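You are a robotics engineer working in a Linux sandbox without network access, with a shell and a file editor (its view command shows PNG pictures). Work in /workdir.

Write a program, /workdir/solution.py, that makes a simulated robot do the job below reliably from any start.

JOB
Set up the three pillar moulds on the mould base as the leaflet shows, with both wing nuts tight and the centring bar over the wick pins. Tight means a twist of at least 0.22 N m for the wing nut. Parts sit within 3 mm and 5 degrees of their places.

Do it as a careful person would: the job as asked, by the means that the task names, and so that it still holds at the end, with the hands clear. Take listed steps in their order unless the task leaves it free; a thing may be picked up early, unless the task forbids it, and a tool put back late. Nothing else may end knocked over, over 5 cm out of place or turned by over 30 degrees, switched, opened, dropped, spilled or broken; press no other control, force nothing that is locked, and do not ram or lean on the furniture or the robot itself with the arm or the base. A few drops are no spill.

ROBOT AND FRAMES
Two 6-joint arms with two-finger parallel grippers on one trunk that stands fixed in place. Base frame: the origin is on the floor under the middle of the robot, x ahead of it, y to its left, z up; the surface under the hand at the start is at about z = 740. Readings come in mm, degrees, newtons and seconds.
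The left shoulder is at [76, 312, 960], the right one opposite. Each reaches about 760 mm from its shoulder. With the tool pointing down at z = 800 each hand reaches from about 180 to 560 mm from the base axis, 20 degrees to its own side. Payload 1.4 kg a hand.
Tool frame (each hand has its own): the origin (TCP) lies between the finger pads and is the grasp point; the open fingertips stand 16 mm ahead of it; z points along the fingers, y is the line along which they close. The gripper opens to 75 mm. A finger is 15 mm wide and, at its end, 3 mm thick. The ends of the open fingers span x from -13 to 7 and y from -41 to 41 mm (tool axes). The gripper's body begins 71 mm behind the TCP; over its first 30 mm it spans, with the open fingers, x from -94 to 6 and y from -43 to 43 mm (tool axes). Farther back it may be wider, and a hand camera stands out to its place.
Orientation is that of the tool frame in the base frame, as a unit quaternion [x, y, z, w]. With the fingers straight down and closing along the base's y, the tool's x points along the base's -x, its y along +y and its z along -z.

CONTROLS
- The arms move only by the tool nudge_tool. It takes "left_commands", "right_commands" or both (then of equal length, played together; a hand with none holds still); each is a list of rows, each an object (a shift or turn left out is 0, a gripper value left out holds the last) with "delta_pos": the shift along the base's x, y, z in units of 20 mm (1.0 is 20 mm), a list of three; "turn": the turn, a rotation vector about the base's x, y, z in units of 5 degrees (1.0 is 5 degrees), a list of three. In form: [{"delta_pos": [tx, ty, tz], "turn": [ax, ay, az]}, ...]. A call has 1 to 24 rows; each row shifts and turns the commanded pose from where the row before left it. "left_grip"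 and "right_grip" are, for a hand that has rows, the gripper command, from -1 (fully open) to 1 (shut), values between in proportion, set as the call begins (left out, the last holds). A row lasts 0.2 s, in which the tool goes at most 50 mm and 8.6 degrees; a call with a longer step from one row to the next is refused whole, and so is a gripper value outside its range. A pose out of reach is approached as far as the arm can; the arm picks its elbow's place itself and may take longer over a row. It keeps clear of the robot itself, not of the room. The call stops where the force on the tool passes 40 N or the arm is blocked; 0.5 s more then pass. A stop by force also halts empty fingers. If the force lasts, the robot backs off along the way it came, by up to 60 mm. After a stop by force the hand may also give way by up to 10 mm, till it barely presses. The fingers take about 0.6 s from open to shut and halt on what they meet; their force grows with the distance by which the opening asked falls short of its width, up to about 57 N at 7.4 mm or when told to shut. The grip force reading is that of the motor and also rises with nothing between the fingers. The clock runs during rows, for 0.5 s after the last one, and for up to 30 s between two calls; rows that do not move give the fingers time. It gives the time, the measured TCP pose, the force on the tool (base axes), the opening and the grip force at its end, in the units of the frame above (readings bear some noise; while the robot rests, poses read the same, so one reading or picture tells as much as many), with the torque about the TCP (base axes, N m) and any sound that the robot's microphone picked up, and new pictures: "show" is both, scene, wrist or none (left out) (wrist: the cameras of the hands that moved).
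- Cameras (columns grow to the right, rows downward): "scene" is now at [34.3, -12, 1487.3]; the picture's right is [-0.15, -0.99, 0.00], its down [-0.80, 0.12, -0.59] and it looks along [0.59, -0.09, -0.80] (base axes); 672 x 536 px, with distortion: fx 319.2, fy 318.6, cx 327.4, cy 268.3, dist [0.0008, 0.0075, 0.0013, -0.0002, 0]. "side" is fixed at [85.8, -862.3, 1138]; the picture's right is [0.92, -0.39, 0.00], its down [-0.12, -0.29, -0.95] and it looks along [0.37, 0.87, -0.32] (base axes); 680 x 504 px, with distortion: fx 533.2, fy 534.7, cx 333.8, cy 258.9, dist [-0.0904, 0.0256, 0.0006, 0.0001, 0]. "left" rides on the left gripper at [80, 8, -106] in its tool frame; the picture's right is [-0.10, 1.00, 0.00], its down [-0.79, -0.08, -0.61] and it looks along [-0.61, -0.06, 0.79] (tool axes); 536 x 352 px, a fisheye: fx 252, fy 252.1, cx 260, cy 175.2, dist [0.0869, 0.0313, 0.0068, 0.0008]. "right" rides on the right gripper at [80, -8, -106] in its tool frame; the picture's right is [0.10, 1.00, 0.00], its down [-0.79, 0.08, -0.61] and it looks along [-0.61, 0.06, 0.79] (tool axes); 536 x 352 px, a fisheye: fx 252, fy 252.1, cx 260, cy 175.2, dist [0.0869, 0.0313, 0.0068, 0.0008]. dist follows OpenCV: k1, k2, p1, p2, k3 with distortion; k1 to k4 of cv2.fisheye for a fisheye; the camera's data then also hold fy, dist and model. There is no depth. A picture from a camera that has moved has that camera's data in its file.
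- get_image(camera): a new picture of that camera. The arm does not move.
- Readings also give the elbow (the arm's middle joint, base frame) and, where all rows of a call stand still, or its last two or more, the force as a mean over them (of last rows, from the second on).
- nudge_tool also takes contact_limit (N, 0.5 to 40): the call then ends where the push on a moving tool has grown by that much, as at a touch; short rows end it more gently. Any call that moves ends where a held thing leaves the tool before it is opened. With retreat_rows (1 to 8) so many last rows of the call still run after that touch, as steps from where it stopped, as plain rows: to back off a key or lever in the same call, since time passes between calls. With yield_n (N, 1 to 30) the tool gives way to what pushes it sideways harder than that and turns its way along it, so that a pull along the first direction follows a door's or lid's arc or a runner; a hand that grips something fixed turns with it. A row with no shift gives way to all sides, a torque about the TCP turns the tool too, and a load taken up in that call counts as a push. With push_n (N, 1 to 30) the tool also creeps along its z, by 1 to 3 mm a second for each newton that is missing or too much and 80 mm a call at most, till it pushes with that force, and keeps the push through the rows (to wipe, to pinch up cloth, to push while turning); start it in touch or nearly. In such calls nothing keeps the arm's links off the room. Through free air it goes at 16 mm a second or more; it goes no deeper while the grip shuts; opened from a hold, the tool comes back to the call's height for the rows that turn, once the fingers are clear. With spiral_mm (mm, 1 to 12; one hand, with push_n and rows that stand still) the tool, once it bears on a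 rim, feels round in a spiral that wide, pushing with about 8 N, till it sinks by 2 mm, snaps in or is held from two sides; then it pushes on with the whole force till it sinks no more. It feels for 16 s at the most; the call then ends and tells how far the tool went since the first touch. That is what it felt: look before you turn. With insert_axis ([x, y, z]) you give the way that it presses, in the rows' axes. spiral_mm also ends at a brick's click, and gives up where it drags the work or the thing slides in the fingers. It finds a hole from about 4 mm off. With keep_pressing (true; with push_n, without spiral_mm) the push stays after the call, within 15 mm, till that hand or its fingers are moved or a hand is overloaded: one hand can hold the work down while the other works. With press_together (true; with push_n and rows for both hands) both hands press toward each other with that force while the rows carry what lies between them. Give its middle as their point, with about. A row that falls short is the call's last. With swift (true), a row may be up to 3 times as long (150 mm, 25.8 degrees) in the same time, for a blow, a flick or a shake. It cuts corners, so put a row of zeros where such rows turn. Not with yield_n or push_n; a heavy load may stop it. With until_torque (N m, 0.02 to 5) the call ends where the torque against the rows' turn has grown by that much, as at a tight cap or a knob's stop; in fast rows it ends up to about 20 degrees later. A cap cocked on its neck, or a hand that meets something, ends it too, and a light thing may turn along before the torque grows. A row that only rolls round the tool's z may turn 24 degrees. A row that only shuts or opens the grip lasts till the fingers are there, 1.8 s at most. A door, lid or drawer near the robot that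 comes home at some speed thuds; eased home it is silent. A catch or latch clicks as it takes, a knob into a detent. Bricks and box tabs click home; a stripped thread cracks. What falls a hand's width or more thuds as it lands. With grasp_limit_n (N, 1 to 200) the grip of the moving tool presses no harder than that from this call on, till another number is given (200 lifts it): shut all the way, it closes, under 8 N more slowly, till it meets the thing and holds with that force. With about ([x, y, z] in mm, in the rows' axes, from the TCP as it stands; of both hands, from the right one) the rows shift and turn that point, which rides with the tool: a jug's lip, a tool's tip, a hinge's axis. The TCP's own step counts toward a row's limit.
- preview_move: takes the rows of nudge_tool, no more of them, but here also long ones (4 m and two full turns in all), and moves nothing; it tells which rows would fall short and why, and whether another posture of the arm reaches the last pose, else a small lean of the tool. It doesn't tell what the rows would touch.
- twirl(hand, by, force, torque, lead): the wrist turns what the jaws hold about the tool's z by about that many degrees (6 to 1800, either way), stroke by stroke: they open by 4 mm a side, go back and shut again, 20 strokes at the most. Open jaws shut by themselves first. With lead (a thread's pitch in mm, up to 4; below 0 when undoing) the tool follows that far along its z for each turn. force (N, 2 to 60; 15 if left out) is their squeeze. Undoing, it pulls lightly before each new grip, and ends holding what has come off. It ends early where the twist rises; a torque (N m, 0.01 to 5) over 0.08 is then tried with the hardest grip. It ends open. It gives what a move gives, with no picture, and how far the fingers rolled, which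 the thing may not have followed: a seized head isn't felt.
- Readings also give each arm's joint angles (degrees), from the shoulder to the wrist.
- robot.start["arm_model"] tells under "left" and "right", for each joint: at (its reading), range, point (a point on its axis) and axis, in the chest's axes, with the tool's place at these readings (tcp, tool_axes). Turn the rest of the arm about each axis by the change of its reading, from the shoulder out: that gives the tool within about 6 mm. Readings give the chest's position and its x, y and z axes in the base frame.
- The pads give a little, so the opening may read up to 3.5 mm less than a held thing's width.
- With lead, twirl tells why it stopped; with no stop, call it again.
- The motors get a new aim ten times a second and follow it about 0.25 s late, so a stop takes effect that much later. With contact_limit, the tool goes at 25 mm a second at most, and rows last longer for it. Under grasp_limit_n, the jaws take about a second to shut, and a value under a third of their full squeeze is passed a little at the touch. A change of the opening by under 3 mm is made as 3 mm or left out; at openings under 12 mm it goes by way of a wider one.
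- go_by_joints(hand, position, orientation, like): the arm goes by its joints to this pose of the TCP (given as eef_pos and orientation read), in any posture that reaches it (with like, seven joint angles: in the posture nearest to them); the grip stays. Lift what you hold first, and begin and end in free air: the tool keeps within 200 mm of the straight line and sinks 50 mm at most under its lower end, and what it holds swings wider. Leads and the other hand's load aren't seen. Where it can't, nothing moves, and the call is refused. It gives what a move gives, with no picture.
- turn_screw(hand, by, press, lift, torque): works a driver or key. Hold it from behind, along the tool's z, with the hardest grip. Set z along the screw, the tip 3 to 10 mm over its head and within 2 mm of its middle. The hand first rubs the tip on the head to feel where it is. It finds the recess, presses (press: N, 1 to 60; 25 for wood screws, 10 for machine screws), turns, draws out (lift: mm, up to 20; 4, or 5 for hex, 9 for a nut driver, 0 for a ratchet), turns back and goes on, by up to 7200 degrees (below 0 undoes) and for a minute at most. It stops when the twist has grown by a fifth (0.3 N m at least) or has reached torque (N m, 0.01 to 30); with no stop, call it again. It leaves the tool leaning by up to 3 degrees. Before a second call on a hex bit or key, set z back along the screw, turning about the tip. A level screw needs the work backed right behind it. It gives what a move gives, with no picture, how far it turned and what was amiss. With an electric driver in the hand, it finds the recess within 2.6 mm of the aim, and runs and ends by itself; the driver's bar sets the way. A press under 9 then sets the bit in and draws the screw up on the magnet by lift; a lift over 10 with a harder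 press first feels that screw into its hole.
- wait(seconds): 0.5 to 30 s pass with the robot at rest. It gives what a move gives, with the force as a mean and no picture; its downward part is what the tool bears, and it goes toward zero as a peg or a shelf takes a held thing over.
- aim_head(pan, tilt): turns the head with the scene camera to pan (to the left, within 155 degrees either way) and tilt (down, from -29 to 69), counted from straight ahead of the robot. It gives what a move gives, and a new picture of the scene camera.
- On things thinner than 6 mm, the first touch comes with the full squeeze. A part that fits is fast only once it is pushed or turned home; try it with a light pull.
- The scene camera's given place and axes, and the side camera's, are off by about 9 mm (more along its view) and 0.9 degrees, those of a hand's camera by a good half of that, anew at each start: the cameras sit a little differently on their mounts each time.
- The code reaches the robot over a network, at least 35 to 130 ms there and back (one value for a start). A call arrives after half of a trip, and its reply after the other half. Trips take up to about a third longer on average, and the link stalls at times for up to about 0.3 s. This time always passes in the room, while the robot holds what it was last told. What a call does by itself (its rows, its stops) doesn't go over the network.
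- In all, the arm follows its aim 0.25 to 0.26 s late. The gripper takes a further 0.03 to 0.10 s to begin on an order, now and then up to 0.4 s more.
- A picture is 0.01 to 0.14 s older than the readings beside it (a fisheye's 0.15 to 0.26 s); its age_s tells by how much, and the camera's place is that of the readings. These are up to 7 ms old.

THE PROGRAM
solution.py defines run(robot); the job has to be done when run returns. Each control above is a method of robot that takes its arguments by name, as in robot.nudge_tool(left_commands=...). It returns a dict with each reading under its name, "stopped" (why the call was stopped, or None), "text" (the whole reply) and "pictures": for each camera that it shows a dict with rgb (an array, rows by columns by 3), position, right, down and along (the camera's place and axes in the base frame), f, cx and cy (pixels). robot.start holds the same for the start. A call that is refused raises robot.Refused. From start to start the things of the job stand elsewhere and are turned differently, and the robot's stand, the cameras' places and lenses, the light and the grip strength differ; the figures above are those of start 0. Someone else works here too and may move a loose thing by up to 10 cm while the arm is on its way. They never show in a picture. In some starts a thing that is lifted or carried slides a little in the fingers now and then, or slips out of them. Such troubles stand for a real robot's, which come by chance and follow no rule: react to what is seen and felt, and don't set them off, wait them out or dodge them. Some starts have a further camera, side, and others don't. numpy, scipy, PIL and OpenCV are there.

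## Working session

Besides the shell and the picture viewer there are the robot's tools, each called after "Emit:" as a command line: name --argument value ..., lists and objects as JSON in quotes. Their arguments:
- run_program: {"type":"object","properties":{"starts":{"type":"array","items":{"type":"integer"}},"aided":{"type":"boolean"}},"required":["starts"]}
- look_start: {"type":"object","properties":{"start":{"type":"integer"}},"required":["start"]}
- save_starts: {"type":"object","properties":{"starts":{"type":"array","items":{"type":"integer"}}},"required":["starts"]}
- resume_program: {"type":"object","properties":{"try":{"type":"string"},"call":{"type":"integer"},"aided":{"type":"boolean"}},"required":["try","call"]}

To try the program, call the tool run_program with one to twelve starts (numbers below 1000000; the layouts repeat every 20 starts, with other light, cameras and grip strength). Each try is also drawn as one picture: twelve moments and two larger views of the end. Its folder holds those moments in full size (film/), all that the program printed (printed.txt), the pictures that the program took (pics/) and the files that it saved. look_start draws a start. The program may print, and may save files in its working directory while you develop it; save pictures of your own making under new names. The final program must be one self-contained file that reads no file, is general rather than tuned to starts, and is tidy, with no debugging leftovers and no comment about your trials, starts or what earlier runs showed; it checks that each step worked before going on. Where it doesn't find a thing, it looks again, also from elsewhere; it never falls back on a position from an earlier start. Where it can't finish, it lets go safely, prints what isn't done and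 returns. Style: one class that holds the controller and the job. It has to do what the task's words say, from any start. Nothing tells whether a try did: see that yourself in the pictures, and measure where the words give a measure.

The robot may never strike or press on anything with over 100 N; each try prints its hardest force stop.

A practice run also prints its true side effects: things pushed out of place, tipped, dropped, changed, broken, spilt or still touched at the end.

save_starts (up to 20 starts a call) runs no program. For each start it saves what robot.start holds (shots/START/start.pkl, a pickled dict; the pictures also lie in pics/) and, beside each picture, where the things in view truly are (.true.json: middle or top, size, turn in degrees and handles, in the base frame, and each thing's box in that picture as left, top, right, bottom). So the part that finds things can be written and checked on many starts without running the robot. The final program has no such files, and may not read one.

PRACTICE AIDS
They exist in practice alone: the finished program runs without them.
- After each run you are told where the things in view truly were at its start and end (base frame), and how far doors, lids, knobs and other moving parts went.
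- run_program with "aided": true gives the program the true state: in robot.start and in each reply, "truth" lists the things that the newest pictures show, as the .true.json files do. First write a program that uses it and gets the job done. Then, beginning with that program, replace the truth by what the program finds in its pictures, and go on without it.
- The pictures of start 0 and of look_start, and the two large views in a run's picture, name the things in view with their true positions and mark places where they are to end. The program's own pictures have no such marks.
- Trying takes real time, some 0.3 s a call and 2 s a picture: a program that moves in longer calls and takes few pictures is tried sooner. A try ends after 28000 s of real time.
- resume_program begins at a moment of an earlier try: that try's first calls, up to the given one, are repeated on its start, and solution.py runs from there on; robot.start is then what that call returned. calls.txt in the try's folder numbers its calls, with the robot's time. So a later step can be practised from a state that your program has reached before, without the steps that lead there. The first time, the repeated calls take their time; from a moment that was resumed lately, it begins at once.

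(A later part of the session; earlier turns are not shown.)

```bash
cd /workdir; ls; wc -l src/*.py solution.py; cmp solution.py sol_047.py && echo same
```

```text
003_start18.pkl
003_start5.pkl
D.pkl
G.pkl
acc.py
aim.py
all.py
an.py
build.py
cam.py
cl.py
core.py
d0.txt
d1.py
d1.txt
d10.py
d2.py
d3.py
d4.py
d5.py
d6.py
d7.py
d8.py
d9.py
data.py
dev.py
devsol.py
devtail.py
dry.py
e1.py
e2.py
e3.py
e4.py
e5.py
e6.py
e7.py
ed.py
fake.py
fv.py
layouts.txt
lib0.py
lint.py
lm.py
lm2.py
lt.py
m1.py
mem.py
mk.py
mont.py
nutfit.pkl
o1.txt
o2.txt
old_vis.py
oor.py
osc.py
pics
pins.py
pk.py
pk2.py
prof.py
pt.py
pv.py
pw.py
q1.py
q2.py
replay.py
rest.py
rest2.py
runs
s1.py
s10.py
s11.py
s12.py
s2.py
s3.py
s4.py
s5.py
s6.py
s7.py
s8.py
s9.py
shots
sl.py
sol_047.py
solution.py
src
src_old1
src_old10
src_old11
src_old2
src_old3
src_old4
src_old5
src_old6
src_old7
src_old8
src_old9
st.py
start0
sw.py
t1.py
t10.py
t11.py
t12.py
t13.py
t14.py
t15.py
t16.py
t17.py
t18.py
t19.py
t2.py
t20.py
t21.py
t22.py
t23.py
t24.py
t25.py
t26.py
t27.py
t28.py
t29.py
t3.py
t30.py
t31.py
t4.py
t5.py
t6.py
t7.py
t8.py
t9.py
t_list.py
t_list2.py
t_plan.py
td1.py
td2.py
tmp
tp.py
tq.py
tq2.py
v
w2.py
w3.py
w4.py
why.py
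wrapit.py
x1.py
x2.py
x3.py
x4.py
x5.py
x6.py
   442 src/ctl.py
   216 src/find.py
   546 src/job.py
   158 src/kin.py
    52 src/seek.py
   183 src/shapes.py
   370 src/vis.py
  1965 solution.py
  3932 total
same
```

```bash
cd /workdir; cat src/job.py
```

```text
from ctl import *
#--
    def check_hold(self, arm, v):
        """See how the held part sits in the fingers."""
        held = arm.held
        lever = np.eye(6)
        lever[:3, 3:] = np.radians(np.cross(np.eye(3), held.first[:3, 3] - held.grasp.pad)).T
        doubt = lever @ np.diag(held.part.give) ** 2 @ lever.T
        tool = v.T @ inv(arm.mount)
        held.part.T = tool @ held.T
        others = [(shape, inv(tool) @ T) for shape, T in self.around(held.part, held.part.T)]
        own = Bag(**{**vars(v), 'T': arm.mount})
        found = best_of(fit([own], held.part.shape, frame(x * X) @ held.T, doubt, others, (6, 4, 3, 2, 2), held.first)
                        for x in (0, -3, 3))
        if found.score > .4:
            held.T = found.T
        held.part.T = tool @ held.T

    # Planning

    def awkwardness(self, arm, part, poses, aims, opening, rise, touch):
        """The cost of working on a part with the tool at each pose; infinite out of reach or against something.

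        Poses like those that have been tried on it before cost more."""
        cost = np.full(len(poses), np.inf)
        at = np.flatnonzero((poses[:, 2, 2] < -.05) & (abs(poses[:, 2, 1]) < .6))
        ways = np.array([poses[at], poses[at] @ frame(-BACK * Z), frame(rise * Z) @ poses[at]])
        q = joints(arm, ways)
        spare = room(arm, q).min(0)
        fine = spare > 1
        if fine.any():
            opening, there = min(75, opening), ways[0, fine]
            free = np.minimum(*(self.clearance(arm, way, opening, part, touch) for way in ways[:2, fine]))
            sight = np.linspace((there @ arm.mount)[:, :3, 3], aims[at[fine]], 30, axis=1)[:, :-3]
            way_in = np.minimum(*(self.headroom(arm, there @ frame(-back * Z), opening, part) for back in (BACK, 22)))
            worn = sum(10 * np.exp(-((gap(there, T) / 20) ** 2).sum(1)) for who, T in part.tried if who is arm)
            total = (worn + 12 / spare[fine] + 6 / (abs(free) + .5) + (q[0, fine, 5] / 150) ** 2
                     + np.interp(q[:, fine, 2].min(0), [28, 36, 48], [12, 5, 0]) + np.interp(way_in, [0, 15], [7, 0])
                     + np.interp(self.least_gap(sight, 0, part), [0, 12], [4, 0]))
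            cost[at[fine]] = np.where(free > 0, total, np.inf)
        return cost

    def choices(self, part, places, rise, gape=None, grasps=None):
        """For each arm, place and grasp, how awkward the best tool pose is, and how the part is turned for it."""
        places = np.array(places)[:, None] @ part.same
        aims = places[..., :3, 3].reshape(-1, 3) + 12 * Z

        def costs(arm, g):
            poses, opening = (places @ g.T).reshape(-1, 4, 4), g.width + (gape or g.gape)
            cost = self.awkwardness(arm, part, poses, aims, opening, rise, g.touch)
            return cost.reshape(places.shape[:2]) + g.cost / 2
        cost = np.array([[costs(arm, g) for g in grasps or part.grasps] for arm in self.arms]).swapaxes(1, 2)
        return cost.min(3), places[np.arange(len(places))[:, None], cost.argmin(3)]

    def drafts(self, part, n):
        """Tool poses drawn at random, with their pads and closing lines: pinches from any side, and grasps askew."""
        draw = self.chance
        for ends, across, width in part.pinches:
            S = part.T @ part.same[draw.integers(len(part.same), size=n)]
            skew, along, depth = draw.normal(0, .12, (n, 3)), draw.uniform(-1, 1, n), draw.uniform(5, 14.5, n)
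            line = S[:, :3, :3] @ across
            y = unit(line + skew)
            z = unit(cross(y, cross(draw.normal(0, .8, (n, 3)) * [1, 1, 0] - Z, y)))
            R, pads = np.stack([cross(y, z), y, z], 2), np.outer(depth, Z) - 2 * X
            points = np.insert(np.mean(ends, 0) + np.outer(along, np.ptp(ends, axis=0) / 2), 3, 1, axis=1)
            poses = frames((S @ points[..., None])[:, :3, 0] - (R @ pads[..., None])[..., 0], R)
            yield poses, pads, line, width, part.flat, 30 * norm(skew, axis=1) + 4 * abs(along) + depth / 2
        for g in part.grasps:
            skew = draw.normal(0, [11, 5, 8], (n // 5, 3))
            S = part.T @ part.same[draw.integers(len(part.same), size=len(skew))] @ g.T
            poses = S @ frames(g.pad, Rotation.from_rotvec(skew, degrees=True).as_matrix()) @ frame(-g.pad)
            yield poses, g.pad + 0 * skew, S[:, :3, 1], g.width, g.touch, norm(skew, axis=1) / 3 + g.cost / 2

    def improvise(self, part):
        """Rough grasps for shifting a part that the proper ones do not reach."""
        found = []
        for poses, pads, line, width, touch, own in self.drafts(part, 2500):
            for arm in self.arms:
                cost = own + np.maximum(*(self.awkwardness(arm, part, poses, poses[:, :3, 3], width + gape, 30, touch)
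                                          for gape in (0, 13)))
                for i in np.argsort(cost)[:min(8, np.isfinite(cost).sum())]:
                    twist = frame(pads[i], turn(np.degrees(np.cross(line[i] @ poses[i, :3, :3], Y)))) @ frame(-pads[i])
                    found.append((cost[i], Bag(T=inv(part.T) @ poses[i], pad=pads[i], width=width, gape=13, touch=touch,
                                               rough=True, twist=twist, cost=2 * own[i])))
        return [g for _, g in sorted(found, key=lambda pair: pair[0])[:10]]

    def rested(self, part, R, yaws, count):
        """Poses of the part, turned by R and then about the vertical, on free, level spots toward the base."""
        ends = np.array([board.T[:3, 3] for board in self.boards])
        x, y = spread(ends[:, 0].mean() + np.arange(-100, 131, 23), np.arange(ends[1, 1] - 85, ends[0, 1] + 86, 23))
        P = np.c_[x, y, self.level_under(np.c_[x, y, x])]
        P = P[(P[:, 2] <= BOARD) & (self.least_gap((P + 45 * Z)[:, None], 0, part) > 35)]
        P = P[np.argsort(norm(P - part.T[:3, 3], axis=1) + norm(P - self.base.T[:3, 3], axis=1))]
        turns = ROUND[::24 // yaws] @ resting(part, R)
        half = np.ptp(put(turns[0], corners(part)), axis=0) / 2 + 8
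        patch = np.column_stack(spread(*(np.linspace(-h, h, 2 + int(h / 8)) for h in half[:2]), [15]))
        patches = patch @ ROUND[::24 // yaws, :3, :3].swapaxes(1, 2)
        chosen, poses = [], np.zeros((0, 4, 4))
        for p in P:
            if len(chosen) < count and all(norm(p - c) > 55 for c in chosen):
                level = (self.level_under((patches + p).reshape(-1, 3)) == p[2]).reshape(yaws, -1).all(1)
                fine = level & (self.least_gap(patches + p, 0, part) > 14)
                chosen, poses = chosen + [p] * int(fine.any()), np.r_[poses, frame(p) @ turns[fine]]
        return poses

    def sweeps(self, arm, nut, T):
        """How far each grasp can turn a nut at T in one stroke, for starts ten degrees apart."""
        way = screwed(T[:3, 3], np.arange(0, 360, 10))[:, None] @ T @ np.array([g.T for g in nut.grasps])
        q, back = joints(arm, np.array([way, way @ frame(-25 * Z)]))
        fine = (room(arm, q) > 2) & (q[..., 2] > 50) & (room(arm, back) > 0) & (back[..., 2] > 46)
        fine &= [not g.touch for g in nut.grasps]
        if fine.any():
            fine[fine] = self.clearance(arm, way[fine], 50, nut) > .5
        fine &= np.roll(fine, -1, 0) & (abs(np.roll(q[..., 5], -1, 0) - q[..., 5]) < 60)
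        return np.array([np.cumprod(np.roll(fine, -k, 0), 0).sum(0) for k in range(36)]) * 10

    def goals(self, part):
        """The options for bringing a part home; a nut must leave the wrist room to turn it."""
        home = self.base.T @ part.home
        if part.kind != 'nut':
            return self.choices(part, [home], part.rise, 7)
        sweeps = np.array([self.sweeps(arm, part, home) for arm in self.arms])
        places = home @ frames(np.zeros(3), spin(Z, -np.arange(0, 360, 10)))
        aims = places[:, :3, 3] + 12 * Z
        cost = np.array([[self.awkwardness(arm, part, places @ g.T, aims, 50, part.rise + 4, False)
                          + 20 * (g.width < 30) for g in part.grasps] for arm in self.arms]).swapaxes(1, 2)
        cost = np.where(sweeps > 70, cost + 4 - np.minimum(sweeps, 200) / 40, np.inf)
        return cost, np.broadcast_to(places[:, None], sweeps.shape + (4, 4))

    def plan(self, part):
        """The next move of a part: straight to its goal if that is easy, else to a spot from which it is."""
        def move(grasps, start, end, final):
            cost = start[0] + end[0]
            i, j, k = np.unravel_index(cost.argmin(), cost.shape)
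            return Bag(cost=cost.min(), arm=self.arms[i], grasp=grasps[k], final=final,
                       start=start[1][i, 0, k], end=end[1][i, j, k])
        start = self.choices(part, [part.T], 30)
        lying = part.T[2, 2] < .8 if part.kind == 'nut' else abs(part.T[2, 2]) < .8
        final = not (lying and part.kind == 'nut')
        if final:
            goal = self.goals(part)
        else:
            goals = np.concatenate([self.rested(part, turn(X * lean), 12, 8) for lean in (24, 31, 37)])
            cost, poses = self.choices(part, goals, 30)
            goal = cost + np.interp(goals[:, 2, 2], [.8, .91], [6, 0])[:, None], poses
        moves = [move(part.grasps, start, goal, final)]
        stops = np.zeros((0, 4, 4))
        if moves[0].cost > (9 if final else 22):
            if final and part.kind != 'pin':
                stops = self.rested(part, np.eye(3), 24 if len(part.same) < 24 else 1, 16)
            if lying:
                stops = np.r_[stops, self.rested(part, turn(X * part.leans[-1]), 12, 8)]
        if len(stops):
            cost, poses = self.choices(part, stops, 30)
            onward = (cost + goal[0].min(1, keepdims=True)).min((0, 2))[:, None] + 1
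            moves.append(move(part.grasps, start, (cost + onward, poses), False))
            rough = self.improvise(part) if min(m.cost for m in moves) > (20 if part.kind == 'seal' else 35) else []
            if rough:
                start = self.choices(part, [part.T], 30, grasps=rough)
                for places, later in (stops, onward - 15), (self.rested(part, part.T[:3, :3], 12, 6), 40):
                    if len(places):
                        cost, poses = self.choices(part, places, 30, grasps=rough)
                        cost[:, norm((places - part.T)[:, :2, 3], axis=1) < 30] += 30
                        moves.append(move(rough, start, (cost + later, poses), False))
        best = min(moves, key=lambda m: m.cost)
        if best.cost == np.inf:
            raise Setback('no grasp is in reach')
        return best

    # Handling

    def take(self, arm, part, g, force):
        """Move in on a part from behind the grasp and shut the fingers on it."""
        before = arm.opening

        def give_up(why):
            self.grip(arm, before)
            self.back_off(arm)
            raise Setback(why)
        for back in (22, 8, 0):
            goal = part.T @ g.T @ frame(-back * Z)
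            self.line(arm, goal)
            if (inv(self.pose(arm)) @ goal)[2, 3] > 4.5 and self.now[arm.side + '_force'] @ goal[:3, 2] < -8:
                give_up('something is in the way')
        self.settle(arm, part.T @ g.T, .8, 2, g.pad)
        if g.touch:
            self.line(arm, frame(-2 * Z) @ part.T @ g.T, touch=True)
        width = self.grip(arm, 0, force)
        least, most = g.width * (.3 if g.rough else 1) - 5, g.width + (8 if g.rough else 3 if force < 200 else .5)
        if not max(least, 1) < width < most:
            give_up('the fingers did not close on it')
        miss = gap(inv(self.pose(arm)) @ part.T @ g.T, frame())
        first = moved(frame(), miss * [1, 0, 1, 0, 1, 0]) @ g.twist @ inv(g.T)
        arm.held = Bag(part=part, T=first, first=first, grasp=g, width=width, origin=part.T)

    def pick(self, move, part):
        """Lift a part after a last look, which tells more across the line of sight than along it."""
        arm, g = self.make_way(move.arm), move.grasp
        part.T = move.start
        part.tried.append((arm, part.T @ g.T))
        self.grip(arm, min(75, g.width + g.gape))
        self.travel(arm, part.T @ g.T @ frame(-BACK * Z))
        v = self.look(arm, part.T[:3, 3])
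        found = self.refit(part, [v], 14, [4, 4, .7, .5, .5, 2])
        if found.score < .35 or self.slid(part, [v], found) is not found:
            raise Setback('it is not where it was')
        depth = unit((part.T - v.T)[:3, 3] * [1, 1, 0])
        part.T = frame(-.7 * depth * np.clip((found.T - part.T)[:3, 3] @ depth, -3, 3)) @ found.T
        self.take(arm, part, g, part.force)
        self.line(arm, frame(30 * Z) @ self.pose(arm), 6)

    def release(self, arm, back=BACK):
        """Let go of the held part and draw the hand back."""
        held, arm.held = arm.held, None
        held.part.T = self.pose(arm) @ held.T
        opening = max(held.width, held.grasp.width - 1) + (7 if held.part.kind == 'plate' else 11)
        self.grip(arm, np.clip(opening, 14, 75))
        self.back_off(arm, back)

    def lower(self, arm, T, end=-1.):
        """Lower the held part toward a pose till it is there or bears on something."""
        stalls = 0
        while self.height(arm, T) > end and stalls < 2:
            before = self.height(arm, T)
            self.line(arm, frame(Z * min(before - 3.5, before * .4)) @ T @ inv(arm.held.T), 3, touch=True)
            stalls = stalls + 1 if before - self.height(arm, T) < 1 else 0

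    def press(self, arm, T, force, shake):
        """Push the held part down toward a pose with a growing force."""
        held, drift = arm.held, np.zeros(6)
        miss = gap(self.pose(arm) @ held.T, T)
        for push in [*np.arange(4, force, 3), force, force]:
            before, goal = miss[2], frame(Z * miss[2]) @ T @ inv(held.T)
            drift += .5 * (joints(arm, goal) - joints(arm, self.pose(arm))) * (push > 4)
            stopped = self.bear(arm, goal, held.T[:3, 3], -push * Z, shake, drift)
            miss = gap(self.pose(arm) @ held.T, T)
            home = miss[2] < 1.5 and before - miss[2] < 1.2 and push > .7 * force
            if home or stopped or miss[2] < -6 or norm(miss[:2]) > 6:
                break
        self.relax(arm)

    def set_down(self, arm, T):
        """Put the held part down; one that leans is only skimmed onto its edge, from which it tips upright."""
        self.travel(arm, frame(25 * Z) @ T @ inv(arm.held.T))
        self.check_hold(arm, self.look(arm, T[:3, 3]))
        if .7 < T[2, 2] < .93:
            self.hover(arm, frame(14 * T[:3, 2] * [1, 1, 0]) @ T, 6)
            self.line(arm, T @ inv(arm.held.T), 3, touch=True)
        else:
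            self.lower(arm, T, -4)
            self.relax(arm)
        self.release(arm)

    def plain_spot(self, arm, T):
        """A pose near T in which the camera sees the held part's foot against the bare table."""
        shifts = [s * r + Z * h for h in (10, 50) for r in (50, 80, 110) for s in ring(1, 0, n=12)]
        poses = frames(T[:3, 3] + shifts, T[:3, :3])
        poses = poses[(room(arm, joints(arm, poses)) > 2) & (self.clearance(arm, poses) > 15)]
        if not len(poses):
            return T
        feet, eyes = (poses @ arm.held.T)[:, :3, 3], (poses @ arm.mount)[:, :3, 3]
        ground = feet + (feet - eyes) * ((TABLE - feet[:, 2]) / (feet - eyes)[:, 2])[:, None]
        behind = np.linspace(feet, ground, 8, axis=1)
        known = [t for t in self.things if t.T is not None and t is not arm.held.part]
        free = np.min([distance(t, behind).min(1) for t in known], 0)
        return poses[np.argmax(np.minimum(free, 35) - norm(poses[:, :3, 3] - T[:3, 3], axis=1) / 20)]

    def hover(self, arm, T, height):
        """Bring the held part exactly over a pose."""
        self.settle(arm, frame(height * Z) @ T @ inv(arm.held.T), .6, 4, arm.held.T[:3, 3])

    def height(self, arm, T):
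        """How far the held part is over a pose."""
        return (self.pose(arm) @ arm.held.T - T)[2, 3]

    def anchor(self, arm, thing, views, reach, doubt):
        """Let a thing whose place is known show where the hand is; gives the fit."""
        found = self.refit(thing, views, reach, doubt)
        if found.score > .45:
            shift = frame(thing.T[:3, 3] - found.T[:3, 3])
            arm.foot = shift @ arm.foot
            for v in views:
                v.T = shift @ v.T
        return found

    def take_aim(self, arm, T, again=False):
        """See where the held part and its place are from the hand; a pin that is drawn back may lift its seal."""
        part = arm.held.part
        v = self.look(arm, T[:3, 3])
        if part.kind == 'tube' or (part.kind == 'pin' and not again):
            seal = min(self.seals, key=lambda s: norm(s.T[:3, 3] - T[:3, 3]))
            self.anchor(arm, seal, [v], 4, [1.5, 1.5, .2, .2, .2, .2])
        if part.kind != 'pin':
            self.check_hold(arm, v)

    def thread(self, arm, T):
        """Turn the held nut onto its stud, and try it with a light pull."""
        held = arm.held
        self.lower(arm, T, -4)
        down = frame(self.height(arm, T) * Z) @ T @ inv(held.T)
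        self.bear(arm, down, held.T[:3, 3], -3 * Z)
        way = screwed(T[:3, 3], np.arange(5, 61, 5)) @ down
        self.follow(arm, way, touch=True)
        before = self.height(arm, T)
        self.bear(arm, way[-1], held.T[:3, 3], 5 * Z)
        caught = self.height(arm, T) < min(before + 3.5, 3.5)
        self.relax(arm)
        return caught

    def push_home(self, arm, T):
        """Lower the held part into its place and press it home; one that goes in askew is righted and pressed again."""
        part = arm.held.part
        self.lower(arm, T)
        for _ in range(3):
            self.press(arm, T, part.push, part.shake)
            self.look(arm, T[:3, 3])
            miss = gap(self.pose(arm) @ arm.held.T, T)
            if miss[2] > part.mouth / 3 + 2.5 or norm(miss[:2]) < 4:
                return miss[2] <= part.mouth / 3 + 2.5
            self.hover(arm, T, miss[2] + 1)
        return False

    def seat(self, arm, T):
        """Bring the held part home, feeling about for its place if it does not go in at once."""
        held, part = arm.held, arm.held.part
        above = frame((part.rise + 8) * Z) @ T
        if part.kind == 'pin':
            self.travel(arm, self.plain_spot(arm, above @ inv(held.T)), 15)
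            self.check_hold(arm, self.snap(arm))
        self.travel(arm, above @ inv(held.T), 15)
        self.hover(arm, T, part.rise + 4)
        self.take_aim(arm, T)
        across = unit((T @ inv(held.T))[:3, 1] * [1, 1, 0])
        pattern = ASIDE[1:6] * 1.4 if part.kind == 'nut' else ASIDE
        for again, aside in enumerate(pattern @ [np.cross(across, Z), across]):
            self.hover(arm, T, part.mouth + 4)
            self.take_aim(arm, T, again)
            self.hover(arm, frame(aside) @ T, part.mouth + 2.5)
            if (self.thread if part.kind == 'nut' else self.push_home)(arm, frame(aside) @ T):
                break
        else:
            self.hover(arm, T, part.rise + 8)
            raise Setback('it does not go into its place')
        self.release(arm, 25 if part.kind == 'nut' else BACK)
        part.T = frame(T[:3, 3], part.T[:3, :3]) if part.kind == 'nut' else T
        found = self.refit(part, [self.look(arm, T[:3, 3])], 6, [2, 2, 1, 2, 2, 2])
        miss = abs(gap(found.T, part.T))
        part.seated = found.score > .3 and miss[:3].max() < 5 and miss[3:5].max() < 6
        if not part.seated:
            part.T = found.T
            raise Setback('it does not sit in its place')

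    def install(self, part):
        """Take a part one move nearer to its place."""
        self.locate(part)
        self.inspect(part)
        home = self.base.T @ part.home
        miss = (part.T - home)[:3, 3]
        there = norm(miss[:2]) < (7 if part.kind == 'nut' else 2.2) and -10 < miss[2] < 2.2 and part.T[2, 2] > .996
        if there and part is not self.bar:
            part.seated = True
            part.T = frame(home[:3, 3] + miss[2] * Z, heading(part.T)) if part.kind == 'nut' else home
            return
        move = self.plan(part)
        self.pick(move, part)
        part.tried += [(move.arm, move.end @ move.grasp.T)] * move.final
        (self.set_down if not move.final else self.seat_bar if part is self.bar else self.seat)(move.arm, move.end)

    def wind(self, arm, sweep):
        """Turn the held nut by so many degrees, or till it is tight; gives whether it is."""
        def turned(degrees):
            return screwed((self.pose(arm) @ arm.held.T)[:3, 3], degrees) @ self.pose(arm)
        twists = [0]
        if 'torque' in (self.follow(arm, turned(np.arange(5, sweep + 1, 5)), until_torque=.25) or ''):
            while len(twists) < 6 and max(twists) - .08 < twists[-1] <= TIGHT and joints(arm, turned(4))[2] > 42:
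                self.follow(arm, turned([2, 4]), touch=True)
                twists.append(self.now[arm.side + '_ft_torque'][2])
            self.relax(arm)
        return twists[-1] > TIGHT

    def stroke(self, nut):
        """Turn a nut on as far as a wrist goes; gives whether it is tight."""
        sweeps = np.array([self.sweeps(arm, nut, nut.T)[::18] for arm in self.arms])
        worth = np.minimum(sweeps, 200) / [1 + g.cost / 15 for g in nut.grasps]
        worth /= np.reshape([1 + norm((self.pose(arm) - nut.T)[:3, 3]) / 900 for arm in self.arms], (2, 1, 1))
        i, j, k = np.unravel_index(worth.argmax(), worth.shape)
        if not sweeps[i, j, k]:
            raise Setback('no grasp is in reach')
        arm, g, nut.T = self.make_way(self.arms[i]), nut.grasps[k], nut.T @ nut.same[j]
        if not g.width + 9 < arm.opening < 52:
            self.grip(arm, g.width + 11)
        self.travel(arm, nut.T @ g.T @ frame(-25 * Z), 8)
        found = self.anchor(arm, nut, [self.look(arm, nut.T[:3, 3])], 6, [2, 2, .5, .3, .3, 8])
        if found.score > .45:
            nut.T = frame(nut.T[:3, 3], heading(found.T))
        self.take(arm, nut, g, 200)
        start, before = self.pose(arm), nut.T
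        try:
            return self.wind(arm, min(sweeps[i, j, k], 220))
        finally:
            arm.held = None
            nut.T = screwed(before[:3, 3], (10 - angle(Z, start[:3, 1], self.pose(arm)[:3, 1])) % 360 - 10) @ before
            self.grip(arm, g.width + 10)
            self.back_off(arm, 25)

    def review(self, nut):
        """See whether a nut is still on its stud, and how it is turned there."""
        views, fits = self.two_views(nut.T[:3, 3] + 10 * Z, nut), []
        stud = (self.base.T @ nut.home)[:2, 3]
        for nut.T in frame([*stud, nut.T[2, 3]]) @ ROUND[:12]:
            fits.append(self.refit(nut, views, 6, [2, 2, 2, .3, .3, 8], .5))
        found = best_of(fits)
        nut.T = frame([*stud, found.T[2, 3]], heading(found.T))
        nut.seated = found.score > .4 or not all(v.placed for v in views)

    def tighten(self, nut):
        """Screw a nut down; after a setback it has to be seen on its stud again."""
        if not nut.seated:
            return self.install(nut)
        try:
            nut.tight = any(self.stroke(nut) for _ in range(40))
        except Setback:
            self.review(nut)
            raise

    def tips(self, views):
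        """Where the views show the tips of the pins, which lean in their holes."""
        found = []
        for pin in self.pins:
            top = frame(put(pin.T, 126 * Z))
            others = self.around(pin, top)
            T = slide(views, PIN_TIP, top, 18, others, level=True)
            found.append(fit(views, PIN_TIP, T, [3, 3, 2, 2, 2, 1], others, (3, 2, 2), slack=.3).T[:3, 3])
        return np.array(found)

    def slip_on(self, arm, T):
        """Slip the held bar over the pins at a slant, one by one, each following it to the next one's tip."""
        held, views = arm.held, []
        for side in (-1, 1):
            self.travel(arm, carried(arm, self.raised(arm, T @ frame(55 * side * Y) @ inv(held.T), 42, 6)), 10)
            views.append(self.snap(arm) if views else self.look(arm, T[:3, 3]))
            self.check_hold(arm, views[-1])
        self.anchor(arm, self.plate, views, 6, [3, 3, 3, .3, .3, .3])
        tips = put(inv(T), self.tips(views))
        tips = tips[np.argsort(-tips[:, 0])]
        tips[:, 2] = tips[:, 2].mean()
        stages = [(pin, depth, 5) for pin in range(3) for depth in (-2.2, -2, 3)] + [(2, 8, 2.5), (2, 13, 0)]
        for pin, depth, slant in [(0, -12, 5), *stages]:
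            goal = T @ frame(tips[pin] - depth * Z, turn(slant * Y)) @ frame(-HOLES[pin])
            self.line(arm, goal @ inv(held.T), 3, touch=True)
            if depth > 0 and (put(self.pose(arm) @ held.T, HOLES) - put(goal, HOLES))[:, 2].max() > 2.8:
                return False
        self.lay_bar(arm, T)
        self.check_hold(arm, self.snap(arm))
        return abs(put(inv(T) @ self.bar.T, HOLES)[:, 2]).max() < 6

    def lay_bar(self, arm, T):
        self.hover(arm, T, 3)
        self.lower(arm, T)
        self.relax(arm)

    def seat_bar(self, arm, T):
        """Put the held bar over the pins, and shift it till it lies in the middle."""
        bar, g = self.bar, arm.held.grasp
        for _ in range(5):
            if self.slip_on(arm, T):
                break
            self.relax(arm)
            self.line(arm, frame(32 * Z) @ self.pose(arm), 4)
        else:
            raise Setback('it does not go over the pins')
        for tolerance in 1.6, 1.8, 2, 2.2, 2.4:
            self.release(arm)
            views = self.two_views(T[:3, 3], bar)
            for v in views:
                self.anchor(arm, self.plate, [v], 4, [2, 2, 2, .3, .3, .3])
            bar.T = T
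            found, flat = (self.refit(bar, views, 12, [4, 4, loose, loose, loose, 3], .3) for loose in (3, .2))
            if flat.score < max(.4, found.score - .1):
                bar.T = found.T
                break
            bar.T = flat.T
            bar.seated = norm(put(inv(T) @ bar.T, HOLES) - HOLES, axis=1).max() < tolerance
            if bar.seated:
                return
            self.grip(self.make_way(arm), g.width + g.gape)
            self.travel(arm, bar.T @ g.T @ frame(-BACK * Z))
            self.anchor(arm, bar, [self.look(arm, T[:3, 3])], 6, [2, 2, 2, .3, .3, 1])
            self.take(arm, bar, g, bar.force)
            self.lay_bar(arm, T)
        raise Setback('it does not sit in its place')

    # The job

    def empty_hands(self):
        for arm in self.arms:
            if arm.held:
                self.set_down(arm, arm.held.origin)

    def persist(self, part, step, done):
        """Repeat a step till it has worked, putting back what is in hand after each setback."""
        for _ in range(16):
            if done():
                return
            try:
                self.empty_hands()
                step(part)
            except (Setback, ValueError, self.robot.Refused) as trouble:
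                print(f'{part.name}: {trouble}')
        if not done():
            raise LookupError(f'the {part.name} could not be set up')

    def get_ready(self):
        self.fold(self.left)
        for arm in self.arms:
            self.park(arm)
        self.find_bench()
        self.calibrate()

    def assemble(self):
        """Put the parts in place in the leaflet's order; the nuts are tightened before the bar goes on."""
        for part in self.parts:
            self.persist(part, self.install, lambda: part.seated)
            if part is self.nuts[-1]:
                for nut in self.nuts:
                    self.persist(nut, self.tighten, lambda: nut.tight)

    def withdraw(self):
        self.empty_hands()
        for arm in self.arms:
            self.park(arm)

    def run(self):
        for steps in (self.get_ready, self.assemble), (self.withdraw,):
            try:
                for step in steps:
                    step()
            except (Setback, LookupError, ValueError, self.robot.Refused) as trouble:
                print('Cannot go on:', trouble)
        undone = [f'{p.name} not in place' for p in self.parts if not p.seated]
        undone += ['wing nut not tight' for nut in self.nuts if not nut.tight]
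        print('Not done: ' + ', '.join(undone) if undone else 'The moulds are set up.')


def run(robot):
    Moulds(robot).run()
```

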